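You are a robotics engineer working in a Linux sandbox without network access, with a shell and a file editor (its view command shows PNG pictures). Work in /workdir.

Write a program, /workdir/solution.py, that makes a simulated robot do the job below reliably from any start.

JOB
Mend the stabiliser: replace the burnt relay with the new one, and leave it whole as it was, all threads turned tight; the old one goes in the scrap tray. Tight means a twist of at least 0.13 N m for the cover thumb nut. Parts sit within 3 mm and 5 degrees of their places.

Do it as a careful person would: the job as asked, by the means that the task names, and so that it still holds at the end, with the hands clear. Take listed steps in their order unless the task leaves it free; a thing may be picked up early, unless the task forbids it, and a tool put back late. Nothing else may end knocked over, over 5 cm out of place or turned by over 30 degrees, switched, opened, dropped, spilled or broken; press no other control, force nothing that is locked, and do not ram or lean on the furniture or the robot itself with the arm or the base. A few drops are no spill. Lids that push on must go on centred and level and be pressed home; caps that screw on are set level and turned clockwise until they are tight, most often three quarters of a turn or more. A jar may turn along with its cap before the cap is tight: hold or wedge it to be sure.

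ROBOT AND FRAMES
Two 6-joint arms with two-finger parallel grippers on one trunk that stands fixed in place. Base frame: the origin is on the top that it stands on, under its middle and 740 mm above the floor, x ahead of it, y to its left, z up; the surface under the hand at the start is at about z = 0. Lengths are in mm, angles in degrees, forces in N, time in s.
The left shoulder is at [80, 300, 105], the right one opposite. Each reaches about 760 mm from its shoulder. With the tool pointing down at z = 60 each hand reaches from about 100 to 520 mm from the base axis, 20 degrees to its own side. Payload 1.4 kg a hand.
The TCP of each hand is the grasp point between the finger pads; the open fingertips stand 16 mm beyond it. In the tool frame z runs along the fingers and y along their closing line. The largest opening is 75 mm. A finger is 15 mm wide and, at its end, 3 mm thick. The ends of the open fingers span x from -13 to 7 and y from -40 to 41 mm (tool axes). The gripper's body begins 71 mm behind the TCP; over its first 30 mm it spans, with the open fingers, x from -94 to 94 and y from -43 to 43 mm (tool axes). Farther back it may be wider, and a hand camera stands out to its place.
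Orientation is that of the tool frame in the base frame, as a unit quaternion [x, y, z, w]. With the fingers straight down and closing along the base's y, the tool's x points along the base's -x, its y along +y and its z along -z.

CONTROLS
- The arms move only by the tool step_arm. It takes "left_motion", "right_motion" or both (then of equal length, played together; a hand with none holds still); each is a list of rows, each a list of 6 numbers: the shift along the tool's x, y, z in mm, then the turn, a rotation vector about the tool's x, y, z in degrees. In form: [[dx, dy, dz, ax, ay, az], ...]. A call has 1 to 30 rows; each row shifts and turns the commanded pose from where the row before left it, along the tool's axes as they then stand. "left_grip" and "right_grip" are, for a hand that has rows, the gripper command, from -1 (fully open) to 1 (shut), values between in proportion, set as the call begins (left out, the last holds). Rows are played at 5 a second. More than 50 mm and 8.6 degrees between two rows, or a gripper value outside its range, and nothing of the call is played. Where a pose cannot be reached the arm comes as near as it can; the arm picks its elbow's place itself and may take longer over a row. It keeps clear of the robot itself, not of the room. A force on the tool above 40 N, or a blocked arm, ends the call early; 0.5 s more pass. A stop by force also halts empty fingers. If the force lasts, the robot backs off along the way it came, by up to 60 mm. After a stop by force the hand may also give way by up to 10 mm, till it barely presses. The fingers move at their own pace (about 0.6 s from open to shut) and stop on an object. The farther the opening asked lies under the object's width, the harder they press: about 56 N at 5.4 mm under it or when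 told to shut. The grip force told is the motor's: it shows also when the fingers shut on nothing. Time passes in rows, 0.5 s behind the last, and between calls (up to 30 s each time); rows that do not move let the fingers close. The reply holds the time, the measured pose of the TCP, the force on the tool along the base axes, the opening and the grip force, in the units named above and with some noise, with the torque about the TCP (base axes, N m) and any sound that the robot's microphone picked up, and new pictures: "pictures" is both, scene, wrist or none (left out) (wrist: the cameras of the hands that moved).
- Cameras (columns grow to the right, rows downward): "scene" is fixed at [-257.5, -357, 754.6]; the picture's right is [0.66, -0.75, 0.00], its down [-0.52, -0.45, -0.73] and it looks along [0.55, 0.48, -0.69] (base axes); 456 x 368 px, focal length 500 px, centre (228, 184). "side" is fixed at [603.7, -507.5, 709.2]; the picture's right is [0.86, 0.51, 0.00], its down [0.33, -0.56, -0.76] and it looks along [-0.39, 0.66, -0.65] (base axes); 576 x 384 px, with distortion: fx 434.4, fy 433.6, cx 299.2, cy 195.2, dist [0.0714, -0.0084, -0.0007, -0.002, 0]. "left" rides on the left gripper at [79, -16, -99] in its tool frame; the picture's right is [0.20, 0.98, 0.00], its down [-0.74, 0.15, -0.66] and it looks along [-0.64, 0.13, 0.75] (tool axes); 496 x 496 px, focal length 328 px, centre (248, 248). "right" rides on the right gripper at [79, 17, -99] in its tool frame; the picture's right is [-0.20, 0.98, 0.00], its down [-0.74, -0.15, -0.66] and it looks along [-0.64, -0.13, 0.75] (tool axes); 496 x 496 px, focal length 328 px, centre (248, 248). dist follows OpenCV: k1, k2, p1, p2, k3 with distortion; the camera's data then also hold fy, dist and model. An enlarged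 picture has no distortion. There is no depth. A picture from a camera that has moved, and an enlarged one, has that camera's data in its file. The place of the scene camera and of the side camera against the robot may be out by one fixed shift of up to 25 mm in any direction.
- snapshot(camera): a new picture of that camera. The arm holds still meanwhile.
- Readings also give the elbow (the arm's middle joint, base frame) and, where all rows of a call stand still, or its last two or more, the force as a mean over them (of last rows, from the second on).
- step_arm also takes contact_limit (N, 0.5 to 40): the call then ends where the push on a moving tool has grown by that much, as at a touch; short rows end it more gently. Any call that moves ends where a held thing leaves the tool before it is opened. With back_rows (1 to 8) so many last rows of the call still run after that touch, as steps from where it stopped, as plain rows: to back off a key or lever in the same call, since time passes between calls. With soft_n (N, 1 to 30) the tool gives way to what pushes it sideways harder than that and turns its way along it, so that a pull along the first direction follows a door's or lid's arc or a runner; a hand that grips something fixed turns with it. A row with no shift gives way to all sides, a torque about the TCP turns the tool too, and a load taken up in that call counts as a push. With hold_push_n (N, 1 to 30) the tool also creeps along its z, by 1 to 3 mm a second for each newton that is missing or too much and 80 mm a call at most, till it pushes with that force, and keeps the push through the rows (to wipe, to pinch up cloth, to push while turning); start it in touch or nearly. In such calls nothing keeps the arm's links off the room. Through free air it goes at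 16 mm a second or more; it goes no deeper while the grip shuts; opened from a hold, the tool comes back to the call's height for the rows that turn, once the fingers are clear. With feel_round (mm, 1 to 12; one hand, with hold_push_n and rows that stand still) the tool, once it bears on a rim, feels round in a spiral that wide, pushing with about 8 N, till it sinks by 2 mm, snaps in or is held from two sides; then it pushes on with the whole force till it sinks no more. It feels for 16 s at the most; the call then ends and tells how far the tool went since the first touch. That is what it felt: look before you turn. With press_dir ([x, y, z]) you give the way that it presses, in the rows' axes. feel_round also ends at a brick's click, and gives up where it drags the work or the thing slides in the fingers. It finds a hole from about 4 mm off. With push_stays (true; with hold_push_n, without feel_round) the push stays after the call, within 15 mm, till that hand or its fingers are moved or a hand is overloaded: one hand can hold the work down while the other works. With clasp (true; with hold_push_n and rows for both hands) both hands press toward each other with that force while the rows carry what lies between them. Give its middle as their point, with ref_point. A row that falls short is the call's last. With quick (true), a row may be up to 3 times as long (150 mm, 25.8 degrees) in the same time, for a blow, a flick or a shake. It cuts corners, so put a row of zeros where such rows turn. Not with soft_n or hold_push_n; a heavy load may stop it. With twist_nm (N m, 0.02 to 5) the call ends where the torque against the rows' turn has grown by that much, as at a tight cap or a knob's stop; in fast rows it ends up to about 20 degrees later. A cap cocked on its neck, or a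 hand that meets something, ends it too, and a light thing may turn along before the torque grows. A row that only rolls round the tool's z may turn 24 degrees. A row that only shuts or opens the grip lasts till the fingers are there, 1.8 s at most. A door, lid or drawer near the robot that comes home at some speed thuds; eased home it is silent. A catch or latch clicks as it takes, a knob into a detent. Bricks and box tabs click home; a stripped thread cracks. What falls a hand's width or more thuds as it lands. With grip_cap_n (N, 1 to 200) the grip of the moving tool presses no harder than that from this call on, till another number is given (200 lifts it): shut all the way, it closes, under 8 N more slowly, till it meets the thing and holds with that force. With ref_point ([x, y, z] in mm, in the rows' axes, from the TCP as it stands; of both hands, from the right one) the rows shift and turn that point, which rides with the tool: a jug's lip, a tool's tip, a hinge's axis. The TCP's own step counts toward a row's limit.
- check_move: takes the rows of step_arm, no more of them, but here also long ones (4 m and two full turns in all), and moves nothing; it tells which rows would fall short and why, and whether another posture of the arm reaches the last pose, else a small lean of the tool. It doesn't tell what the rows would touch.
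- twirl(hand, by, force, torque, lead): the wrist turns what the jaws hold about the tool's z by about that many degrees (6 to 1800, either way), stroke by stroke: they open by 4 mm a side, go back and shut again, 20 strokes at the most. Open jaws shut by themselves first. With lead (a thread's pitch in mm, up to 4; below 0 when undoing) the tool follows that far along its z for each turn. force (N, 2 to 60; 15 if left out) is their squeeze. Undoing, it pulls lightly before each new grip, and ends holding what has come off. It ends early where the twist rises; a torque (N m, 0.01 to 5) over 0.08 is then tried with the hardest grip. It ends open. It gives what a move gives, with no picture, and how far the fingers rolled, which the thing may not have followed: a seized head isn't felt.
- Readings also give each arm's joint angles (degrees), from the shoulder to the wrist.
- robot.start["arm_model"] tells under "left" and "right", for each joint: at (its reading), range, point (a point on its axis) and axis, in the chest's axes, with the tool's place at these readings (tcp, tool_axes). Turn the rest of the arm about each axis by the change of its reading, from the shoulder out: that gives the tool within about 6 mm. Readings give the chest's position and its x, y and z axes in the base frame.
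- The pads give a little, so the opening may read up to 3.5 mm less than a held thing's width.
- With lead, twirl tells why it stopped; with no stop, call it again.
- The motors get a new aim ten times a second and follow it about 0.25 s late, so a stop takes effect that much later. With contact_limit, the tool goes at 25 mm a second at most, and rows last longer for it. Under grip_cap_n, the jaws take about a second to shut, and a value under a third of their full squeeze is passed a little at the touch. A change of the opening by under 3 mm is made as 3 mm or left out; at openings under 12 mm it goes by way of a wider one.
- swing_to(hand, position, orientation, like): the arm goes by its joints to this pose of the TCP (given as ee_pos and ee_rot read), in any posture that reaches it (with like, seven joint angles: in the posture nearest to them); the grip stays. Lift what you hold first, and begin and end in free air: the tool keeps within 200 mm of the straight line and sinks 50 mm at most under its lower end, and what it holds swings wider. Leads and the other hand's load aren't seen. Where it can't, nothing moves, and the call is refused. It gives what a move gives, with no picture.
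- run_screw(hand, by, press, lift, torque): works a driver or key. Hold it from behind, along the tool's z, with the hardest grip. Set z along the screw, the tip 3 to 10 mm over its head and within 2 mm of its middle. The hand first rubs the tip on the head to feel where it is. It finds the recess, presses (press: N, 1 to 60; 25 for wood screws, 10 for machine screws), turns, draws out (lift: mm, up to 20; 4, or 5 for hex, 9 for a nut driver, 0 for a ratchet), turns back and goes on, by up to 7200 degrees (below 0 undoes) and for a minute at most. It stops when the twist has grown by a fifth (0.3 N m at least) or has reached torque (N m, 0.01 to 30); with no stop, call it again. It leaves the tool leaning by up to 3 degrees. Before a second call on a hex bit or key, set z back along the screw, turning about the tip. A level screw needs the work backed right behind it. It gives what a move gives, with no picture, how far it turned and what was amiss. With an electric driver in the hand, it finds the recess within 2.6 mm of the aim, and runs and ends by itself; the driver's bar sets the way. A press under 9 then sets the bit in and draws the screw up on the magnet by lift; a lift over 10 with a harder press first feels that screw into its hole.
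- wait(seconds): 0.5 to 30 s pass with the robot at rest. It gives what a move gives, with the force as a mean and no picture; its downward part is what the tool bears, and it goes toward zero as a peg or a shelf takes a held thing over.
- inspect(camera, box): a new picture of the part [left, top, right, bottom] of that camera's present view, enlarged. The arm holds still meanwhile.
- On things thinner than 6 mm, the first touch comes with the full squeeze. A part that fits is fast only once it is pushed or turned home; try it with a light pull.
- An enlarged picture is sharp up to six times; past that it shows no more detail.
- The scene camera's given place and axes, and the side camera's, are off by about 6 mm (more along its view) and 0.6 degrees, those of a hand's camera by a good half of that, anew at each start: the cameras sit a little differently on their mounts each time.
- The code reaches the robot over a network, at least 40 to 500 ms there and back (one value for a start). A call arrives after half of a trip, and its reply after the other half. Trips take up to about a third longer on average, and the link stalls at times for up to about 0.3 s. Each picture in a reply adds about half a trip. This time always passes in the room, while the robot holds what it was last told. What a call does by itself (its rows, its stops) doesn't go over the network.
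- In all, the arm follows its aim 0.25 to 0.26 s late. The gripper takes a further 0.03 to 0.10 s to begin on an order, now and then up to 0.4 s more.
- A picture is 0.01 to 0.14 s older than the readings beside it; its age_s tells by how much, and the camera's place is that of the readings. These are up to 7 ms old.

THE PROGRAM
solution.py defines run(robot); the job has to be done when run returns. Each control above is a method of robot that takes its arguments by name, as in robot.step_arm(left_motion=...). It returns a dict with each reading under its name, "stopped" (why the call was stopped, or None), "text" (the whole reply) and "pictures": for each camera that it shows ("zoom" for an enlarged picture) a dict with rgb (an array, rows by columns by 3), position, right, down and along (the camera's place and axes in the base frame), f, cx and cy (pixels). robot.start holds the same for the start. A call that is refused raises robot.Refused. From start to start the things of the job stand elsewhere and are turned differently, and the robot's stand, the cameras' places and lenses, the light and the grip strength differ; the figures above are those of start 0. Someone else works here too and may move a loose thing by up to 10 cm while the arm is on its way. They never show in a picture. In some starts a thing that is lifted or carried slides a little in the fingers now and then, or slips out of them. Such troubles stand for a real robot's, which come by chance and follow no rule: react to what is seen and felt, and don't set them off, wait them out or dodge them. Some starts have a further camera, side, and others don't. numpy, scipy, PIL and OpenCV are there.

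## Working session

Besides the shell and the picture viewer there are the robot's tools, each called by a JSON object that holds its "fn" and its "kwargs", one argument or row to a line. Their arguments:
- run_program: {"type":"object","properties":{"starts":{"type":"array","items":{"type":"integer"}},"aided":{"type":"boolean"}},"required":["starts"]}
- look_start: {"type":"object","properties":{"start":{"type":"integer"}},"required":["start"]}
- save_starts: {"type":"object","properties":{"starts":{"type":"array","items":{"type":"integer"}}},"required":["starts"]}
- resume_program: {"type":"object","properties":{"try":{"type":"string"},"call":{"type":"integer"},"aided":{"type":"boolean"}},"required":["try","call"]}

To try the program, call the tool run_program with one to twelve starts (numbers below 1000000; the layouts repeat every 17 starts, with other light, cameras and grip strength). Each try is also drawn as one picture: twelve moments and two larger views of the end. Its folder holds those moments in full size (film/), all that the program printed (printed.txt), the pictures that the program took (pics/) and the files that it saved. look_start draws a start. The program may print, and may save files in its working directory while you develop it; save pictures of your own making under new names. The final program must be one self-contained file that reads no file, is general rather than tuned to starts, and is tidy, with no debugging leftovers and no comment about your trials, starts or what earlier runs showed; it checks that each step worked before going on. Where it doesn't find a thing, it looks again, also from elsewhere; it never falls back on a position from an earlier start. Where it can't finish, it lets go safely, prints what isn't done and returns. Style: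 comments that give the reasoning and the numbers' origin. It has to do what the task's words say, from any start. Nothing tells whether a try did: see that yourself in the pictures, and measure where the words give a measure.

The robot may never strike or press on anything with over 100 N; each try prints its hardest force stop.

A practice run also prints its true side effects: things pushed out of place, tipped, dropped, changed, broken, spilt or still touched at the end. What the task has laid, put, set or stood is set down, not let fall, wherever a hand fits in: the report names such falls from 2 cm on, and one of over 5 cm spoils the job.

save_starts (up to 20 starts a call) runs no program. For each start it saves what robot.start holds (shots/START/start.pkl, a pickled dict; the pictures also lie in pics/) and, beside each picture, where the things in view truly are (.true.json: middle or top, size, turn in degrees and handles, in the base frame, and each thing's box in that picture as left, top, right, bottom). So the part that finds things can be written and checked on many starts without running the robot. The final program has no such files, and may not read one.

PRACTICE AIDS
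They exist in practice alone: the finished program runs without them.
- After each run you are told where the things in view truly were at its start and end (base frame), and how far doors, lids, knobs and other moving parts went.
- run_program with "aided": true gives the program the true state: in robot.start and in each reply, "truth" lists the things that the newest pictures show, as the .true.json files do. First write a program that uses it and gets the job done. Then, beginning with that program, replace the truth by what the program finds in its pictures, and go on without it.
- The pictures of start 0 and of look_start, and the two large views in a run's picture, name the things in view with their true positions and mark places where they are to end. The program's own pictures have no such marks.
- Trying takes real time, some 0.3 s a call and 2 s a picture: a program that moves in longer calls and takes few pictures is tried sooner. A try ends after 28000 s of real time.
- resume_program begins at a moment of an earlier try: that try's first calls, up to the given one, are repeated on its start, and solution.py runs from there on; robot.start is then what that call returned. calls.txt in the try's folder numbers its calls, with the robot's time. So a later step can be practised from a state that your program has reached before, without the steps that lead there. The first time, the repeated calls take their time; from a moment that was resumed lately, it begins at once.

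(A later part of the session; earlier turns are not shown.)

```bash
cd /workdir && cat src/c_shapes.py src/d_chain.py src/e_room.py
```

```text
# ------------------------------------------------------------------ shapes
# Sizes were measured by fitting these outlines to many pictures. The stabiliser's frame lies on
# the table under its middle; x points from its front panel to its back, y along its length.

COVER_BOX = ((-60.9, -93, 45.6), (60.9, 93, 122))
HANDLE_BOX = ((-6.8, -40.5, 140), (6.8, 40.5, 152))
STUDS = (vector(-36, 72), vector(36, -72))
COVER_TOP, HOLE_RADIUS, STUD_TOP, NUT_HEIGHT, NUT_RADIUS = 122.0, 4.3, 133.0, 12.9, 11.2
NUT_BOXES = (((-10, -10, 0), (10, 10, NUT_HEIGHT)),)
CHASSIS_BOX = ((-64, -96, 6), (64, 96, 46))
CORE_BOX = ((-6.6, -6.7, 46), (22.6, 58.5, 103.4))
COIL_BOX = ((-24, 8, 54), (40, 44, 94))
SOCKET, SOCKET_RADIUS, SOCKET_TOP = vector(-12, -46), 17.0, 62.0
# A relay's frame lies in the underside of its square flange; z leads away from the pins, and the
# key faces -x. Pressed home, it is turned like the stabiliser.
SEAT = pose(SOCKET + 66 * EZ)
RELAY_MIDDLE, RELAY_TOP, PIN_TIP = 15.2, 48.4, -17.9
RELAY_BOXES = (((-17.5, -17.5, 0), (17.5, 17.5, RELAY_TOP)), ((-10, -10, PIN_TIP), (10, 10, 0)))
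# On a relay's top a white mark points to the key; the new one also has a white label there.
MARKS = {"burnt relay": [((-15.5, -2), (-8.5, 2))], "new relay": [((-15.5, -2), (-8.5, 2)), ((-5.2, -14), (11.8, 14))]}
# The holder has a round hole for the pins, so a relay stands in it on its boss, turned any way.
HOLDER_BOX, STAND = ((-30, -30, 0), (30, 30, 20)), shift(z=24)
# The leaflet leans back by 30 degrees on a prop. Its frame lies in the middle of its foot, with y
# up the printed face and z out of it.
LEAFLET, LEAFLET_LEAN = (422.0, 303.0), spin(z=-90) @ spin(x=60)


def cover_shape(eye, nuts=()):
    """The cover, with these of its two nuts screwed down on it."""
    rows = [block(eye, *COVER_BOX, BLUE, 1, 0.4, step=5)]
    for i, stud in enumerate(STUDS):
        rows.append(ring(stud + (COVER_TOP + NUT_HEIGHT) * EZ, NUT_RADIUS, YELLOW) if i in nuts else
                    ring(stud + COVER_TOP * EZ, HOLE_RADIUS, DARK, 1, 12))
    handle = outline(eye, corners(*HANDLE_BOX, 2), np.negative(BLUE), 0.5, 5)
    return np.vstack([unhidden(np.vstack(rows), eye, HANDLE_BOX), handle])


def chassis_shape(eye):
    socket = drum(SOCKET, SOCKET_RADIUS, 46, SOCKET_TOP)
    studs = [rod(eye, s, 3.9, 48, 118, YELLOW) for s in STUDS] + [rod(eye, s, 2.7, 124, 131, LIGHT, 1, 2) for s in STUDS]
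    rows = np.vstack([outline(eye, corners(*CHASSIS_BOX, 2), ANY), outline(eye, socket, DARK, 1, 1.5), *studs])
    core = outline(eye, corners(*CORE_BOX, 1), DARK, 0.7)
    return unhidden(np.vstack([unhidden(rows, eye, CORE_BOX), core]), eye, COIL_BOX)


def relay_shape(eye, new=True):
    """The new relay has a clear amber case with a red coil in it, the burnt one a dark case.
    Flange, boss and spigot are all black, so their edges show only against other things."""
    flange_box, case_box = ((-17.4, -17.4, 0), (17.4, 17.4, 4.4)), ((-17.5, -17.5, 4.4), RELAY_BOXES[0][1])
    plug_boxes = ((-14.5, -8, -4), (14.5, 8, 0)), ((-8, -14.5, -4), (8, 14.5, 0)), RELAY_BOXES[1]
    case = outline(eye, corners(*RELAY_BOXES[0], 1.9), YELLOW if new else DARK, 1, 2)
    flange = outline(eye, corners(*flange_box, 0.6), DARK, 1, 2)
    boss = outline(eye, drum(0, 14.7, -3.9, 0), DARK, 1, 2)
    spigot = outline(eye, drum(0, 3.7, PIN_TIP, -4), DARK, 1, 1.2)
    rows = [unhidden(case[case[:, 2] > 6], eye, flange_box), unhidden(flange[flange[:, 2] >= 2], eye, case_box),
            apart(unhidden(flange[flange[:, 2] < 2], eye, case_box), eye, *plug_boxes),
            apart(np.vstack([boss[boss[:, 2] < -0.3], spigot[spigot[:, 2] < -15]]), eye, flange_box, case_box)]
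    if new:
        rows.append(unhidden(rod(eye, 4 * EX, 8.8, 10, 32, RED, 0.5, 2), eye, flange_box))
    if unit(eye - RELAY_TOP * EZ)[2] > 0.2:
        rows += [frame(*mark, RELAY_TOP, WHITE, 2.0) for mark in MARKS["new relay" if new else "burnt relay"]]
    return np.vstack(rows)


def burnt_shape(eye):
    return relay_shape(eye, False)


def holder_shape(eye):
    return np.vstack([outline(eye, corners(*HOLDER_BOX), RED, 1, 3), ring(20 * EZ, 11, DARK)])


def tray_shape(eye):
    return outline(eye, np.vstack([drum(vector(41 * x, 51 * y), 9, 0, 25) for x in (-1, 1) for y in (-1, 1)]), RED)


def nut_shape(eye):
    """A thumb nut, with the origin in the middle of its underside."""
    return np.vstack([outline(eye, drum(0, NUT_RADIUS, 4, NUT_HEIGHT), YELLOW, 1, 1.5),
                      ring(NUT_HEIGHT * EZ, 3.0, DARK, 0.7, 12)])


def leaflet_shape(eye):
    return frame((-LEAFLET[0] / 2, 0), (LEAFLET[0] / 2, LEAFLET[1]), 0, LIGHT, 8)


NUTS = ("first nut", "second nut")
SHAPES = {"chassis": chassis_shape, "cover": cover_shape, "first nut": nut_shape, "second nut": nut_shape,
          "new relay": relay_shape, "burnt relay": burnt_shape, "holder": holder_shape, "tray": tray_shape}
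# What the hands have to keep clear of.
BOXES = {
    "chassis": [((-67, -96, 0), (64, 96, 46)), CORE_BOX, COIL_BOX, (SOCKET + [-16, -16, 46], SOCKET + [16, 16, 62])]
    + [(stud + [-3.5, -3.5, 46], stud + [3.5, 3.5, STUD_TOP]) for stud in STUDS]
    + [(post + [-4, -4, 46], post + [4, 4, 73]) for post in vector(*grid((-54, 54), (-86, 86)))],
    "cover": [COVER_BOX, ((-7, -41, 122), (7, 41, 152))],
    "first nut": NUT_BOXES,
    "second nut": NUT_BOXES,
    "new relay": RELAY_BOXES,
    "burnt relay": RELAY_BOXES,
    "holder": [HOLDER_BOX],
    "tray": [((-50, -60, 0), (50, 60, 4)), ((-50, -60, 0), (-46, 60, 25)), ((46, -60, 0), (50, 60, 25)),
             ((-50, -60, 0), (50, -56, 25)), ((-50, 56, 0), (50, 60, 25))],
}
# Colours against the grey table: the logarithms of red over green, of blue over green and of the
# brightness, as their usual values and how far they scatter.
TINTS = {
    "chassis": ((0.05, -0.2, 0.6), (0.1, 0.12, 0.3)),
    "cover": ((-0.42, 0.27, -0.3), (0.17, 0.15, 0.5)),
    "first nut": ((0.24, -1.0, -0.3), (0.15, 0.35, 0.5)),
    "second nut": ((0.24, -1.0, -0.3), (0.15, 0.35, 0.5)),
    "new relay": ((0.55, -0.55, -1.0), (0.33, 0.25, 0.5)),
    "burnt relay": ((0.2, -0.12, -1.0), (0.13, 0.12, 0.4)),
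    "holder": ((0.6, 0.22, 0.25), (0.22, 0.13, 0.5)),
    "tray": ((1.4, -0.18, -0.5), (0.35, 0.15, 0.5)),
}


def middle(name, T):
    return carry(T, np.mean(BOXES[name][0], 0))


def size(name):
    """The radius of a ball around the thing's middle that holds it."""
    points = np.reshape(BOXES[name], (-1, 3))
    return norm(points - np.mean(BOXES[name][0], 0), axis=1).max()


def stances(name):
    """The poses that a thing may rest in on a level top, with its middle over the origin."""
    if "relay" in name:
        lying = spin(z=np.arange(0, 360, 30)) @ shift(z=17.5) @ spin(x=-90) @ shift(z=-RELAY_MIDDLE)
        return np.concatenate([lying, spin(z=[0, 30, 60]) @ shift(z=RELAY_TOP) @ spin(x=180)])
    alike = {"chassis": 360, "cover": 180, "tray": 180, "holder": 90}.get(name, 1)
    return spin(z=np.arange(-alike // 2, alike // 2, 22.5)) @ shift(z=-BOXES[name][0][0][2])


def layings(name):
    """Ways to lay a thing down so that it ends in its first stance, as poses in its own axes, and
    how far it sinks when let go. A relay may lie on any face. Held from one end, it can't be laid
    flat; it is leant on the other end, 33 mm from its middle, and sinks on its side."""
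    if "relay" not in name:
        return np.eye(4)[None], np.zeros(1)
    lean, face = grid((0, 15, -15, 30, -30, 45, -45, 60), range(0, 360, 90))
    end = np.where(lean < 0, 33, -33)
    T = shift(y=end) @ spin(x=lean - 90) @ spin(z=face) @ shift(z=-RELAY_MIDDLE - end)
    T = shift(z=-carry(T, np.vstack([corners(*box) for box in RELAY_BOXES]))[..., 2].min(-1)) @ T
    return inv(stances(name)[0]) @ T, abs(carry(T, RELAY_MIDDLE * EZ)[:, 2] - 17.5)


# The fingers' outlines as the left hand's camera sees them (the right hand is its mirror image):
# which finger, whether the edge is its back, and the two ends as x, way out from the pad, z.
FINGER_EDGES = (
    (-1, True, (5.48, 2.75, 15.85), (5.47, 7.16, -8.82)),
    (-1, True, (5.77, 6.35, -8.81), (5.7, 24.55, -52.14)),
    (-1, False, (-4.68, -0.91, 15.08), (-57.56, 2.64, -39.87)),
    (1, True, (5.86, 3.3, 12.45), (5.84, 8.75, -17.3)),
    (1, True, (6.08, 9.79, -17.29), (5.66, 22.49, -46.64)),
    (1, False, (-5.57, -0.48, 15.27), (-51.94, 2.43, -35.44)),
    (1, False, (7.16, 0.16, 15.61), (-4.59, 0.13, 15.84)),
)
# Hulls that hide things from the camera: a finger (as above) and the rail that carries both.
FINGER_HULLS = (
    ((7.3, -1, 17.5), (-6, -1, 17.5), (7.3, 3.5, 17.5), (-6, 3.5, 17.5), (7.3, 9, -13), (7.3, -1, -13), (-31, 0, -13)),
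    ((7.3, 8, -11), (7.3, -1, -11), (-29, 0, -11), (7.3, 28, -55), (7.3, 0, -55), (-73, 2, -55), (-73, 28, -55)),
)
RAIL_BOX = ((-90, -60, -74), (14, 60, -70))
# Balls (x, y, z, radius) that fill a finger, and the rest of the hand with its camera.
FINGER_BALLS = ((5, 1.5, 14, 2.5), (-3, 1.5, 14, 2.5), (4, 3, 0, 4), (-14, 3, 0, 4.5), (2, 5, -15, 7), (-24, 5, -15, 8),
                (-1, 8, -32, 11), (-20, 8, -32, 11), (-38, 8, -32, 12), (-6, 12, -54, 17), (-33, 12, -54, 17),
                (-58, 12, -54, 17), (-80, 12, -59, 17))
HAND_BALLS = np.array([(x, y, -86, 24) for x in (-8, -44, -80) for y in (-40, 0, 40)]
                      + [(-44, 0, -125, 42), (84, -16, -106, 25), (50, -14, -116, 15), (15, -10, -126, 15)], float)


def finger_points(points, finger, opening, mirror):
    points = np.array(points, float)
    points[:, 1] = mirror * finger * (points[:, 1] + opening / 2)
    return points


def finger_shape(opening, mirror):
    rows = []
    for finger, back, a, b in FINGER_EDGES:
        a, b = finger_points([a, b], finger, opening, mirror)
        inward = mirror * finger * (-EY if back else EY)
        rows.append(line(a + 0.1 * (b - a), b - 0.1 * (b - a), inward, DARK, 1, 1.5 if b[2] > -20 else 3))
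    return np.vstack(rows)


# -------------------------------------------------------------- kinematics

def tool_pose(p, yaw, tilt=0.0, roll=0.0):
    """Fingers down at p, tipped by tilt towards the heading yaw and rolled about themselves."""
    return pose(p) @ spin(z=yaw) @ spin(y=180 - np.asarray(tilt)) @ spin(z=roll)


class Chain:
    """An arm's geometry: a turret, three joints that pitch, one that swings the hand sideways and
    one that rolls it. The last two axes meet in the wrist, so the joints can be solved directly."""

    def __init__(self, start, side):
        model = start["arm_model"][side]
        self.joints = [i for i, (low, high) in enumerate(model["range"]) if high > low]
        chest = pose(start["chest position"], np.array(start["chest axes"]).T)
        self.home = np.array(model["at"])[self.joints]
        self.low, self.high = np.array(model["range"])[self.joints].T
        self.points = points = carry(chest, np.array(model["point"])[self.joints])
        self.axes = axes = unit(np.array(model["axis"])[self.joints] @ chest[:3, :3].T)
        self.tool = chest @ pose(model["tcp"], turn(rotvec(np.array(model["tool_axes"]).T)))
        self.base = points[0] * [1, 1, 0]
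        self.twists = np.zeros((6, 4, 4))
        self.twists[:, :3, :3] = np.cross(np.eye(3), axes[:, None])
        self.twists[:, :3, 3] = np.cross(points, axes)
        self.wrist = points[5] + axes[5] * ((points[4] - points[5]) @ axes[5])
        self.lengths = norm(np.diff([*points[1:4], self.wrist], axis=0), axis=1)
        self.signs = np.sign([axes[0, 2], 1, 1, 1, axes[4] @ np.cross(self.tool[:3, 2], axes[3]),
                              axes[5] @ self.tool[:3, 2]])
        self.offsets = self.home - self.signs * self.angles(self.tool)[0]

    def links(self, q):
        """What the joint angles q do to each link, from where it is in the model's own posture."""
        a = np.radians(q - self.home)[..., None, None]
        steps = np.eye(4) + np.sin(a) * self.twists + (1 - np.cos(a)) * (self.twists @ self.twists)
        links = [steps[..., 0, :, :]]
        for j in range(1, 6):
            links.append(links[-1] @ steps[..., j, :, :])
        return links

    def forward(self, q):
        return self.links(q)[5] @ self.tool

    def angles(self, T):
        """The six angles of the posture with the elbow up, and by how many mm the arm is too short."""
        wrist, z = carry(T @ inv(self.tool), self.wrist), T[..., :3, 2]
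        yaw = heading(wrist - self.base)
        out, across = bearing(yaw), bearing(yaw + 90)
        swing = np.arcsin(np.clip((z * across).sum(-1), -1, 1))
        pitch = np.arctan2((z * out).sum(-1), z[..., 2]) % (2 * np.pi)
        upper, fore, last = self.lengths
        r = norm((wrist - self.base)[..., :2], axis=-1) - last * np.sin(pitch)
        r = r - norm((self.points[1] - self.base)[:2])
        h = wrist[..., 2] - last * np.cos(pitch) - self.points[1, 2]
        span = np.hypot(r, h)
        elbow = np.arccos(np.clip((span ** 2 - upper ** 2 - fore ** 2) / (2 * upper * fore), -1, 1))
        shoulder = np.arctan2(r, h) - np.arctan2(fore * np.sin(elbow), upper + fore * np.cos(elbow))
        roll = np.arctan2((T[..., :3, 0] * across).sum(-1), (T[..., :3, 1] * across).sum(-1))
        angles = np.degrees([shoulder, elbow, pitch - shoulder - elbow, swing, roll])
        return np.stack([yaw, *angles], -1), np.maximum(span - upper - fore, 0)

    def backward(self, T):
        angles, short = self.angles(T)
        return self.offsets + self.signs * angles, short

    def slack(self, q):
        """How many degrees the joint nearest to its end stop has left."""
        return np.minimum(q - self.low, self.high - q).min(-1)


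# --------------------------------------------------------------- obstacles

class Stuck(Exception):
    """A step that can't be finished; the text tells what went wrong."""


class Lost(Stuck):
    """A thing isn't where it was thought to be."""

    def __init__(self, name, why):
        super().__init__(f"the {name} {why}")
        self.name = name


def beads(a, b, first, last, n):
    """n balls (x, y, z, radius) from a to b, their radius going from first to last."""
    return np.linspace([*a, first], [*b, last], n)


def balls_of(boxes, wanted):
    """Balls of about that radius which together fill the boxes."""
    out = []
    for low, high in boxes:
        extent = np.subtract(high, low)
        radius = min(wanted, extent.min() / 2)
        axes = [np.linspace(a + radius, b - radius, int(np.ceil((b - a - 2 * radius) / (1.5 * wanted))) + 1)
                for a, b in zip(low, high)]
        centres = vector(*grid(*axes))
        out.append(np.c_[centres, np.full(len(centres), 1.25 * radius)])
    return np.vstack(out)


def carry_balls(T, balls):
    centres = carry(T, balls[:, :3])
    return np.concatenate([centres, np.broadcast_to(balls[:, 3:], centres.shape[:-1] + (1,))], -1)


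def ball_gap(a, b):
    """The least gap between two sets of balls."""
    A, B = a[..., :3], b[..., :3]
    square = (A ** 2).sum(-1)[..., None] + (B ** 2).sum(-1)[..., None, :] - 2 * A @ np.swapaxes(B, -1, -2)
    return (np.sqrt(np.maximum(square, 0)) - a[..., 3:] - b[..., None, :, 3]).min((-1, -2))


class Room:
    """What stands on the table, by name: each thing is a pose and some boxes in its own axes.
    While small things may lie anywhere, the table counts as being as high as they are."""

    def __init__(self):
        self.things, self.arms, self.table = {}, [], 0.0

    def __getitem__(self, name):
        return self.things[name][0]

    def __contains__(self, name):
        return name in self.things

    def put(self, name, T, boxes=None):
        self.things[name] = (T, np.array(BOXES[name] if boxes is None else boxes, float))

    def take(self, name):
        self.things.pop(name, None)

    def gap(self, balls, skip=()):
        """The least gap between the balls and any thing; below 0 where they meet."""
        gap = np.full(balls.shape[:-1], np.inf) if "table" in skip else balls[..., 2] - self.table
        for name, (T, boxes) in self.things.items():
            if name not in skip:
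                X = carry(inv(T), balls[..., :3])
                for low, high in boxes:
                    x, y, z = (np.maximum(low[k] - X[..., k], X[..., k] - high[k]) for k in range(3))
                    outside = np.sqrt(np.maximum(x, 0) ** 2 + np.maximum(y, 0) ** 2 + np.maximum(z, 0) ** 2)
                    gap = np.minimum(gap, outside + np.minimum(np.maximum(np.maximum(x, y), z), 0))
        return (gap - balls[..., 3]).min(-1)

    def top(self, points):
        """The points, which lie on the table, raised to the top of whatever stands there."""
        tops = points.copy()
        for name, (T, boxes) in self.things.items():
            if name in BOXES and T[2, 2] > 0.99:
                X = carry(inv(T), points)[..., :2]
                for low, high in boxes:
                    within = ((X > low[:2]) & (X < high[:2])).all(-1)
                    tops[within, 2] = np.maximum(tops[within, 2], T[2, 3] + high[2])
        return tops

    def in_sight(self, points, eye, skip=(), looker=None):
        """Which of the points show from eye past the things and the arms. What the looker's own
        hand hides is marked in its pictures."""
        clear = np.ones(len(points), bool)
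        for name, (T, boxes) in self.things.items():
            if name not in skip:
                clear &= ~blocked(carry(inv(T), points), carry(inv(T), eye), boxes)
        for arm in self.arms:
            *links, hand, load = arm.bulk_now()
            balls = np.vstack([*links, load] + [hand] * (arm is not looker))
            along = unit(points - eye) @ (balls[:, :3] - eye).T
            met = ((balls[:, :3] - eye) ** 2).sum(1) - along ** 2 < balls[:, 3] ** 2
            clear &= ~(met & (along > 0) & (along < norm(points - eye, axis=1)[:, None])).any(1)
        return clear
```

```bash
cd /workdir && cat src/f_arm.py
```

```text
# -------------------------------------------------------------------- arms

rng = np.random.default_rng(0)
# For each thing: the jaws' reading when they hold it, and their opening beside it.
GRIPS = {"cover": (13.8, 38), "first nut": (19.7, 38), "second nut": (19.7, 38),
         "new relay": (34.3, 50), "burnt relay": (34.3, 50)}
# The joints follow their command like springs of so many N m a radian.
STIFFNESS = np.array([80, 80, 80, 10, 10, 10])


class Arm(Chain):
    """One arm. self.T is where its fingers truly are: the reading, corrected for the joints' zero
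    errors, which calibrate() finds from pictures, and for their sag."""

    def __init__(self, robot, side, room, start):
        super().__init__(start, side)
        self.robot, self.side, self.room = robot, side, room
        room.arms.append(self)
        self.mirror = 1 if side == "left" else -1
        self.set_errors(np.zeros(11))
        self.doubt = (8.0, 2.5)
        self.sounds, self.balked, self.mishaps = [], False, np.zeros((0, 6))
        self.body = Room()
        self.body.things.update(room.things)
        self.body.put(side, pose(self.base), [((-34, -106, 0), (42, 106, 62)), ((-54, -30, 0), (60, 30, 155)),
                                              ((-32, -54, 0), (36, 54, 155))])
        self.empty()
        self.note(start)
        self.whole = start["pictures"][side]
        self.mount = self.given_mount = inv(self.read) @ View(self.whole).T
        shoulder, elbow, knuckle = self.points[1:4]
        # The forearm sets out from 60 mm above the elbow; the motor of joint 5 juts out in front.
        knee = elbow + 60 * turn(-76.2 * self.axes[2]) @ unit(knuckle - elbow)
        motor = self.wrist + 55 * unit(np.cross(self.wrist - knuckle, self.axes[3]))
        self.bulk = ((1, beads(shoulder + 0.3 * (elbow - shoulder), elbow, 38, 44, 5)),
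                     (2, beads(knee, knuckle, 42, 38, 6)), (3, beads(self.wrist, motor, 40, 38, 2)))

    def empty(self):
        self.held, self.grasp, self.load = None, None, np.zeros((0, 4))

    # -- kinematics

    def levers(self, q, point=(0, 0, 0)):
        """For each joint, how a point in the tool's axes shifts (in m) and turns when the joint
        turns by a radian. That is also the joint's share in a force and a torque at the point."""
        links = np.stack(self.links(q), -3)
        points, axes = (np.einsum("...jab,jb->...ja", links[..., :3, :3], v) for v in (self.points, self.axes))
        way = carry(links[..., 5:, :, :] @ self.tool, point) - points - place(links)
        return np.concatenate([np.cross(axes, way) / 1000, axes], -1)

    def sag(self, q):
        """The gears yield to the hand's weight: degrees for each metre of its lever on a joint."""
        return self.levers(q, (-44, 0, -110))[..., 2] * [0, -1.8, 0, -4.4, -7.7, 0]

    def wound(self, q, wrench):
        """The command under which the arm holds the posture q against a force and a torque."""
        return q - np.degrees(self.levers(q) @ wrench / STIFFNESS)

    def strength(self, q):
        """The most that the hand can push up or down with. The command may lead it by about
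        90 mm, and a force of 40 N would stop it."""
        return np.minimum(0.09 / (self.levers(q)[..., 2] ** 2 / STIFFNESS).sum(-1), 36)

    def set_errors(self, errors):
        """Six zero errors, then a shift and a tilt of the whole arm. The readings have been made to
        agree with the fingers' place in the start posture, and with their pitch under its sag."""
        self.errors, self.zero = errors, errors[:6]
        home = self.forward(self.home + self.zero + self.sag(self.home))
        self.stand = pose(place(self.tool)) @ screw(np.r_[errors[6:], 0] - [0, 0, 0, 0, 0.83, 0]) @ pose(-place(home))

    def true_pose(self, q):
        return self.stand @ self.forward(q + self.zero + self.sag(q))

    def solve(self, T):
        """The joint readings that put the fingers at T, and how many degrees the joints have left
        there: below 0 where T is out of reach."""
        q, short = self.backward(inv(self.stand) @ T)
        q = q - self.zero - self.sag(q - self.zero)
        return q, np.where(short > 0, -short, self.slack(q))

    def nearest(self, T):
        """Like solve, but where joint 4 would pass its stop the hand leans outward instead."""
        for _ in range(6):
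            q = self.solve(T)[0]
            lean = np.maximum(q[..., 3] - (self.high[3] - 1.5), 0)
            if lean.max() < 0.05:
                break
            T = pose(place(T), turn(-0.75 * lean[..., None] * bearing(self.signs[0] * q[..., 0] + 90)) @ T[..., :3, :3])
        return np.clip(q, self.low + 1, self.high - 1)

    def facing(self, p, tilt=0.0, roll=0.0):
        """The pose at p with the fingers tipped away from this arm's base."""
        return tool_pose(p, heading(p - self.base), tilt, roll)

    # -- clearance

    def hand(self, opening):
        fingers = [finger_points(FINGER_BALLS, finger, opening, self.mirror) for finger in (-1, 1)]
        return np.vstack(fingers + [HAND_BALLS * [1, self.mirror, 1, 1]])

    def balls(self, q, opening=None, read=False):
        """Upper arm, forearm, wrist, hand and load; with an opening, the hand is taken to be empty.
        With read, they are where the robot believes them to be, which may be 30 mm off."""
        links = self.links(q) if read else [self.stand @ link for link in self.links(q + self.zero + self.sag(q))]
        front = (self.hand(self.opening), self.load) if opening is None else (self.hand(opening), self.load[:0])
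        return [carry_balls(links[j], balls) for j, balls in self.bulk] + [
            carry_balls(links[5] @ self.tool, balls) for balls in front]

    def bulk_now(self):
        return self.balls(self.q)

    def others(self, skip):
        return [arm for arm in self.room.arms if arm is not self and "arms" not in skip]

    def own_gap(self, q, opening=None, skip=()):
        """How near the robot believes the hand to be to its body and to the other hand. It refuses
        to go on somewhere between 12 and -15 mm, for its shapes differ from these."""
        hand = carry_balls(self.forward(q), self.hand(self.opening if opening is None else opening))
        gap = self.body.gap(hand, ("table",))
        for other in self.others(skip):
            gap = np.minimum(gap, ball_gap(hand, other.balls(other.q, read=True)[3]) - 5)
        return gap

    def gap(self, q, opening=None, skip=()):
        """How near the arm and its load come to the things, to the other arm and to the arm itself.
        The links' shapes are known only roughly, so they count as 12 mm nearer."""
        upper, fore, wrist, hand, load = self.balls(q, opening)
        front = np.concatenate([hand, load], -2)
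        links = np.minimum(self.room.gap(np.concatenate([fore, wrist], -2), skip),
                           self.room.gap(upper, (*skip, self.side)))
        gaps = [self.room.gap(front, skip), ball_gap(front, upper), links - 12, self.own_gap(q, opening, skip)]
        for other in self.others(skip):
            gaps.append(ball_gap(np.concatenate([upper, fore, wrist, front], -2), np.vstack(other.bulk_now())) - 10)
        return np.min(gaps, 0)

    def cost(self, T, opening, skip=()):
        """What speaks against working at the poses T and coming down to them from 40 mm above:
        infinite where that can't be done, else the larger the nearer to end stops and things."""
        q, slack = self.solve(T)
        cost, skip = np.full(len(T), np.inf), (*skip, "arms")
        ok = np.flatnonzero(slack > 6)
        for part in np.array_split(ok, len(ok) // 2000 + 1):
            gap = self.gap(q[part], opening, skip) if len(part) else np.zeros(0)
            part, gap = part[gap > 1], gap[gap > 1]
            if len(part):
                above = shift(z=40) @ T[part]
                high = self.nearest(above)
                fine = (norm(place(self.true_pose(high)) - place(above), axis=-1) < 3) & (self.gap(high, opening, skip) > 1)
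                near = np.maximum(18 - self.own_gap(q[part], opening, skip), 0) / 2
                # Where something went wrong before, another posture is tried if there is one.
                again = 8 * np.exp(-(norm(q[part, None] - self.mishaps, axis=-1) / 30) ** 2).sum(-1)
                cost[part] = np.where(fine, 6 / slack[part] + 2 / gap + near + again, np.inf)
        return cost

    def free(self, a, b, margin):
        """Whether the joints can go straight from a to b. Beside an obstacle the margin starts at
        what is there and grows with the distance."""
        way = np.linspace(a, b, int(np.clip(abs(b - a).max() / 2.5, 4, 50)) + 1)
        gap, points = self.gap(way), place(self.forward(way))
        run = np.cumsum(norm(np.diff(points, axis=0, prepend=points[:1]), axis=-1), 0)
        need = np.minimum(gap[0] + 0.15 * run, gap[-1] + 0.15 * (run[-1] - run)) - 1.5
        return (gap >= np.minimum(need, margin)).all(0)

    def branches(self, ways, reach, turning, margin):
        """Some of these ways, each made longer by a free move. Most of them draw the hand up and in."""
        n, ways = 60, [ways[k] for k in rng.integers(len(ways), size=60)]
        q = np.array([way[-1] for way in ways])
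        step = spin(z=self.signs[0] * q[:, 0]) @ pose(reach * rng.uniform([-110, -50, -10], [40, 50, 170], (n, 3)))
        via = self.nearest(pose(place(step)) @ self.true_pose(q))
        via[::2] += rng.normal(size=(n // 2, 6)) * [12 * reach, 0, 0, turning, turning, 1.5 * turning]
        good = np.flatnonzero((self.gap(via) > np.minimum(self.gap(q) + 3, margin)) & (self.slack(via) > 0))
        good = good[self.free(q[good], via[good], margin)] if len(good) else good
        return [np.vstack([ways[k], via[k]]) for k in good]

    def route(self, goal):
        """Postures that lead to the goal. If the direct way isn't free, ways branch out from both
        ends until two can be joined. They keep 14 mm off everything, or else 7 mm."""
        def length(pair):
            return norm(np.diff(np.vstack([pair[0], pair[1][::-1]]), axis=0) * [1, 1, 1, 0.6, 0.6, 0.3], axis=1).sum()

        for margin in (14.0, 7.0):
            trees = [self.q[None]], [goal[None]]
            for reach, turning in (0.4, 0), (1, 0), (1, 8), (0.4, 15), (2, 25), (0.7, 15), (1, 25), (2, 40), (1, 15):
                pairs = sorted(((a, b) for a in trees[0][-70:] for b in trees[1][-70:]), key=length)
                for a, b in pairs[:10] + pairs[10::max(1, len(pairs) // 25)]:
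                    if self.free(a[-1], b[-1], margin):
                        return np.vstack([a[1:], b[::-1]])
                for tree in trees:
                    tree += self.branches(tree, reach, turning, margin)
        raise Stuck(f"the {self.side} arm found no free way")

    # -- readings

    def note(self, reply):
        key = self.side + "_"
        self.read = pose(reply[key + "ee_pos"], Rotation.from_quat(reply[key + "ee_rot"]).as_matrix())
        self.q = np.array(reply[key + "joint angles"])[self.joints]
        self.force, self.torque = np.array(reply[key + "force"]), np.array(reply[key + "wrist_torque"])
        self.opening, self.squeeze = reply[key + "opening"], reply[key + "grasp_force"]

    def error(self):
        return self.true_pose(self.q) @ inv(self.forward(self.q))

    @property
    def T(self):
        return self.error() @ self.read

    # -- pictures

    def view_of(self, picture):
        view = View(picture)
        view.camera, view.q, view.read = self, self.q, view.T @ inv(self.given_mount)
        view.tool = self.error() @ view.read
        view.T = view.tool @ self.mount
        hulls = [finger_points(hull, finger, self.opening, self.mirror) for finger in (-1, 1) for hull in FINGER_HULLS]
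        for hull in hulls + [corners(*RAIL_BOX)]:
            view.hide(carry(view.tool, hull))
        return view

    def look(self, at=None, radius=30.0):
        """A picture from the hand's camera; with at, an enlarged one of the ball around it."""
        if at is None:
            return self.view_of(self.robot.snapshot(camera=self.side)["pictures"][self.side])
        box = zoom_box(self.whole, carry(inv(self.T @ self.mount), at), radius)
        return self.view_of(self.robot.inspect(camera=self.side, box=box)["pictures"]["zoom"])

    def viewpoints(self, target, distance, elevation=(35, 85), azimuth=(-180, 180), aim=(0, -0.35), skip=()):
        """Free postures with the target in plain sight, nearest first. aim is where it shows, in
        focal lengths from the picture's middle: the fingers fill much of the lower half."""
        far, up, around, roll = rng.uniform(*np.array([distance, elevation, azimuth, (-180, 180)]).T, (6000, 4)).T
        ray = unit([*aim, 1])
        straighten = pose(R=turn(unit(np.cross(ray, EZ)) * between(ray, EZ)))
        cameras = tool_pose(target, around + 180, 90 - up, roll) @ shift(z=-far) @ straighten
        q, slack = self.solve(cameras @ inv(self.mount))
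        order = np.argsort(norm((q - self.q) * [1, 1, 1, 1, 1, 0.6], axis=1))
        order = order[slack[order] > 3][:400]
        q, sight = q[order], np.linspace(target, place(cameras[order]), 25, axis=1)[:, 2:]
        sight = np.concatenate([sight, np.full(sight.shape[:-1] + (1,), 2.0)], -1)
        good = (self.gap(q) > 20) & (self.room.gap(sight, (*skip, "table")) > 0)
        for other in self.others(skip):
            good &= ball_gap(sight, np.vstack(other.bulk_now())) > 0
        return q[good]

    def find_mount(self):
        """The camera sits up to 10 mm off its given place; the fingers' outlines tell how far."""
        view = self.look()
        view.hidden[:] = 0
        fit = fit_edges([view], lambda eye: finger_shape(self.opening, self.mirror), view.tool,
                        [4, 4, 4, 0.35, 0.35, 0.35])
        if fit.quality > 0.7:
            self.mount = inv(fit.T) @ view.T
        return fit.quality > 0.7

    # -- motion

    def play(self, rows, grip=None, **options):
        options[self.side + "_motion"] = np.round(rows, 3).tolist()
        if grip is not None:
            options[self.side + "_grip"] = float(np.clip(1 - grip / 37.5, -1, 1))
        reply = self.robot.step_arm(**options)
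        for arm in self.room.arms:
            arm.note(reply)
        self.sounds.append(reply.get("heard") or "")
        if self.held and self.opening < GRIPS[self.held][0] - 5:
            name, T = self.held, self.T @ inv(self.grasp)
            self.empty()
            self.room.put(name, T)
            raise Lost(name, "slipped out of the fingers")
        self.balked = "would meet the robot's body" in reply["text"]
        return reply["stopped"]

    def rest(self, rows=2, grip=None, **options):
        return self.play(np.zeros((rows, 6)), grip, **options)

    def trace(self, postures, start=None, **options):
        """Plays the steps between these joint readings; tells why it stopped, if it did."""
        poses = self.forward(np.asarray(postures))
        poses = poses if start is None else np.concatenate([start[None], poses])
        rows = unscrew(inv(poses[:-1]) @ poses[1:])
        # A row may shift by 50 mm and turn by 8.6 degrees; a longer one is played in parts.
        parts = 1 + (norm(rows.reshape(-1, 2, 3), axis=2) // [49, 8.5]).max(1).astype(int)
        rows = np.repeat(rows / parts[:, None], parts, 0)
        for i in range(0, len(rows), 30):
            stopped = self.play(rows[i:i + 30], **options)
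            if stopped:
                return stopped
        return None

    def follow(self, postures, **options):
        """Like trace, but from the reading, which makes up for what the hand lags. The commanded
        pose is turned against the reading by up to 2 degrees, or 5 mm in 150 mm; so a longer way
        is cut into legs."""
        way = np.vstack([place(self.read), place(self.forward(np.asarray(postures)))])
        legs = min(len(postures), 1 + int(norm(np.diff(way, axis=0), axis=1).sum() // 150))
        for leg in np.array_split(postures, legs):
            stopped = self.trace(leg, self.read, **options)
            if stopped:
                return stopped
        return None

    def straight(self, T, mm=20.0, degrees=6.0):
        """Joint readings along the straight way to T."""
        start = self.T
        way, twist = place(T) - place(start), rotvec(inv(start) @ T)
        n = int(np.ceil(max(norm(way) / mm, norm(twist) / degrees, 1e-3)))
        k = np.arange(1, n + 1)[:, None] / n
        return self.nearest(pose(place(start) + k * way, start[:3, :3] @ turn(k * twist)))

    def move(self, T, tol=1.5, tries=4, mm=20.0, degrees=6.0, **options):
        """Goes straight to T. The joints' friction leaves the hand a few mm short, so the rest is
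        sent again until the readings are within tol (mm, and half as many degrees)."""
        for _ in range(tries):
            postures = self.straight(T, mm, degrees)
            stopped = self.follow(postures, **options)
            if stopped:
                return stopped
            miss = unscrew(inv(self.read) @ self.forward(postures[-1]))
            if norm(miss[:3]) < tol and norm(miss[3:]) < max(tol / 2, 0.6):
                break
        return None

    def rolled(self):
        return self.angles(self.T)[0][5]

    def roll(self, to, grip, **options):
        """Gives the jaws time to do as told, and then rolls the hand about its own axis, which
        a row may do by 24 degrees."""
        by = to - self.rolled()
        n = int(abs(by) // 23) + 1
        return self.play([np.zeros(6)] * 2 + [np.r_[np.zeros(5), by / n]] * n, grip, **options)

    def lean(self, way, twist=(0, 0, 0)):
        """Puts the commanded pose further on (base axes) while the hand is held up by something."""
        row = (np.array([way, twist], float) @ self.read[:3, :3]).ravel() / 2
        return self.play([row, row, np.zeros(6), np.zeros(6)])

    def bear(self, force, most=8.0, twist=(0, 0, 0)):
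        """One step towards bearing straight down with that force, or pulling up if it is below 0.
        Each joint's spring is wound up by its share, so the soft wrist doesn't tip over. Half of
        any side load is taken off with it, which would make a fingertip slide or a plug jam."""
        felt = np.r_[self.force, self.torque]
        change = 0.5 * (np.r_[0, 0, 0, twist] - felt)
        change[2] = np.clip(force - felt[2], -most, most)
        return self.trace([self.wound(self.q, felt)] + [self.wound(self.q, felt + change)] * 3)

    def ease(self):
        """Takes a push or pull off, as far as it can be told from friction and a load's weight."""
        for _ in range(6):
            if not -12 < self.force[2] < 6:
                self.bear(0, 12)

    def lower(self, T, until, force, touch=0.0):
        """Sinks towards the pose T and returns the height above it at which the hand ends: under
        until, or where it has come to bear with that force. Steps of 3 mm, always downward, keep
        the joints sliding, so that the hand also steers sideways to within half a millimetre.
        The force is judged by the way that the hand falls behind, which friction doesn't falsify;
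        higher than touch, the hand may still be crossing the dead band of its joints."""
        lead, height = 0.0, self.T[2, 3] - T[2, 3]
        while height > until and lead < (2 * force if height < touch + 4 else 30):
            self.follow(self.straight(shift(z=height - 3) @ T))
            if self.balked:
                raise Stuck(f"the {self.side} arm would meet the robot's body")
            sunk, height = height - self.T[2, 3] + T[2, 3], self.T[2, 3] - T[2, 3]
            lead = 0.0 if sunk > 2 else lead + 3 - max(sunk, 0)
        return height

    def go(self, goal, pace=1.0, grip=None):
        """Goes to the joint readings goal through free air, and comes to rest there."""
        if grip is not None and abs(grip - self.opening) > 3:
            self.rest(1, grip)
        postures = [self.q]
        for q in self.route(goal):
            way = self.forward(np.linspace(postures[-1], q, 20))
            run = norm(unscrew(inv(way[:-1]) @ way[1:]).reshape(-1, 2, 3), axis=2).sum(0)
            n = int(np.ceil(max(run[0] / 32, run[1] / 6.5, abs(q - postures[-1]).max() / 6, 1) / pace))
            postures += list(np.linspace(postures[-1], q, n + 1)[1:])
        stopped = self.follow(postures[1:] + [goal] * 2)
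        if stopped:
            raise Stuck(f"the {self.side} arm was stopped on its way: {stopped}")
        if abs(self.q - goal).max() > 12:
            raise Stuck(f"the {self.side} arm didn't get where it was sent")


class Camera:
    """A fixed camera; error is the correction of its given place."""

    def __init__(self, robot, name):
        self.robot, self.name, self.whole = robot, name, robot.start["pictures"][name]
        self.error, self.doubt = np.eye(4), (14.0, 0.6)

    def look(self, at=None, radius=None):
        if at is None:
            view = View(self.robot.snapshot(camera=self.name)["pictures"][self.name])
        else:
            box = zoom_box(self.whole, carry(inv(self.error @ View(self.whole).T), at), radius)
            view = View(self.robot.inspect(camera=self.name, box=box)["pictures"]["zoom"])
        view.T, view.camera = self.error @ view.T, self
        return view


def zoom_box(picture, Xc, radius):
    """The box around a ball at Xc (camera axes), kept inside the picture and under 6 times."""
    h, w = picture["rgb"].shape[:2]
    half = np.clip(picture["f"] * radius / max(Xc[2], 1), min(h, w) / 12, min(h, w) / 2)
    u, v = Xc[:2] / max(Xc[2], 1) * picture["f"] + [picture["cx"], picture["cy"]]
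    u, v = np.clip(u, half, w - half), np.clip(v, half, h - half)
    return [int(u - half), int(v - half), int(u + half), int(v + half)]


def seen_from(view, T, mm, degrees, own=(0, 0, 0, 0, 0, 0)):
    """The uncertainty of a thing's pose T: that of the camera that shows it, and its own, which is
    given along and about the base's axes."""
    A, B = np.eye(6), np.kron(np.eye(2), T[:3, :3].T)
    A[:3, 3:] = np.cross(carry(inv(T), place(view.T)), np.eye(3)).T * np.pi / 180
    return A @ np.diag(np.repeat([mm, degrees], 3) ** 2.0) @ A.T + B @ np.diag(np.square(own, dtype=float)) @ B.T


def calibrate(sights, guess):
    """Finds the arms' errors and the stabiliser's pose on the table from sights of it: (arm, view,
    fit). Returns that pose and, for each sight, how many standard deviations it is off."""
    arms = list(dict.fromkeys(arm for arm, _, _ in sights))
    # Play in the gears leaves about 0.4 mm and 0.12 degrees that no fixed error explains.
    weights = np.array([inv(np.linalg.cholesky(fit.cov + seen_from(view, fit.T, 0.4, 0.12))) for _, view, fit in sights])
    seen = np.array([inv(fit.T) @ view.T @ inv(view.read @ arm.mount) @ arm.forward(view.q) for arm, view, fit in sights])
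    owner, q = np.array([arms.index(arm) for arm, _, _ in sights]), np.array([view.q for _, view, _ in sights])

    def located(x):
        return guess @ screw(np.r_[x[0], x[1], 0, 0, 0, x[2]])

    def misses(x):
        tools = np.zeros(seen.shape)
        for k, arm in enumerate(arms):
            arm.set_errors(x[3 + 11 * k:14 + 11 * k])
            tools[owner == k] = arm.true_pose(q[owner == k])
        return np.einsum("nab,nb->na", weights, unscrew(seen @ inv(tools) @ located(x)))

    # The errors' usual sizes: half a degree at the big joints, 1 to 3 degrees at the wrist.
    spread = np.r_[30, 30, 10, np.tile([0.5, 0.5, 0.5, 2, 1.5, 2.5, 1.2, 1.2, 1.2, 0.25, 0.4], len(arms))]
    x = least_squares(lambda x: np.r_[misses(x).ravel(), x / spread],
                      np.r_[0, 0, 0, np.concatenate([arm.errors for arm in arms])], loss="soft_l1", f_scale=2).x
    return located(x), np.sqrt((misses(x) ** 2).mean(1))
```

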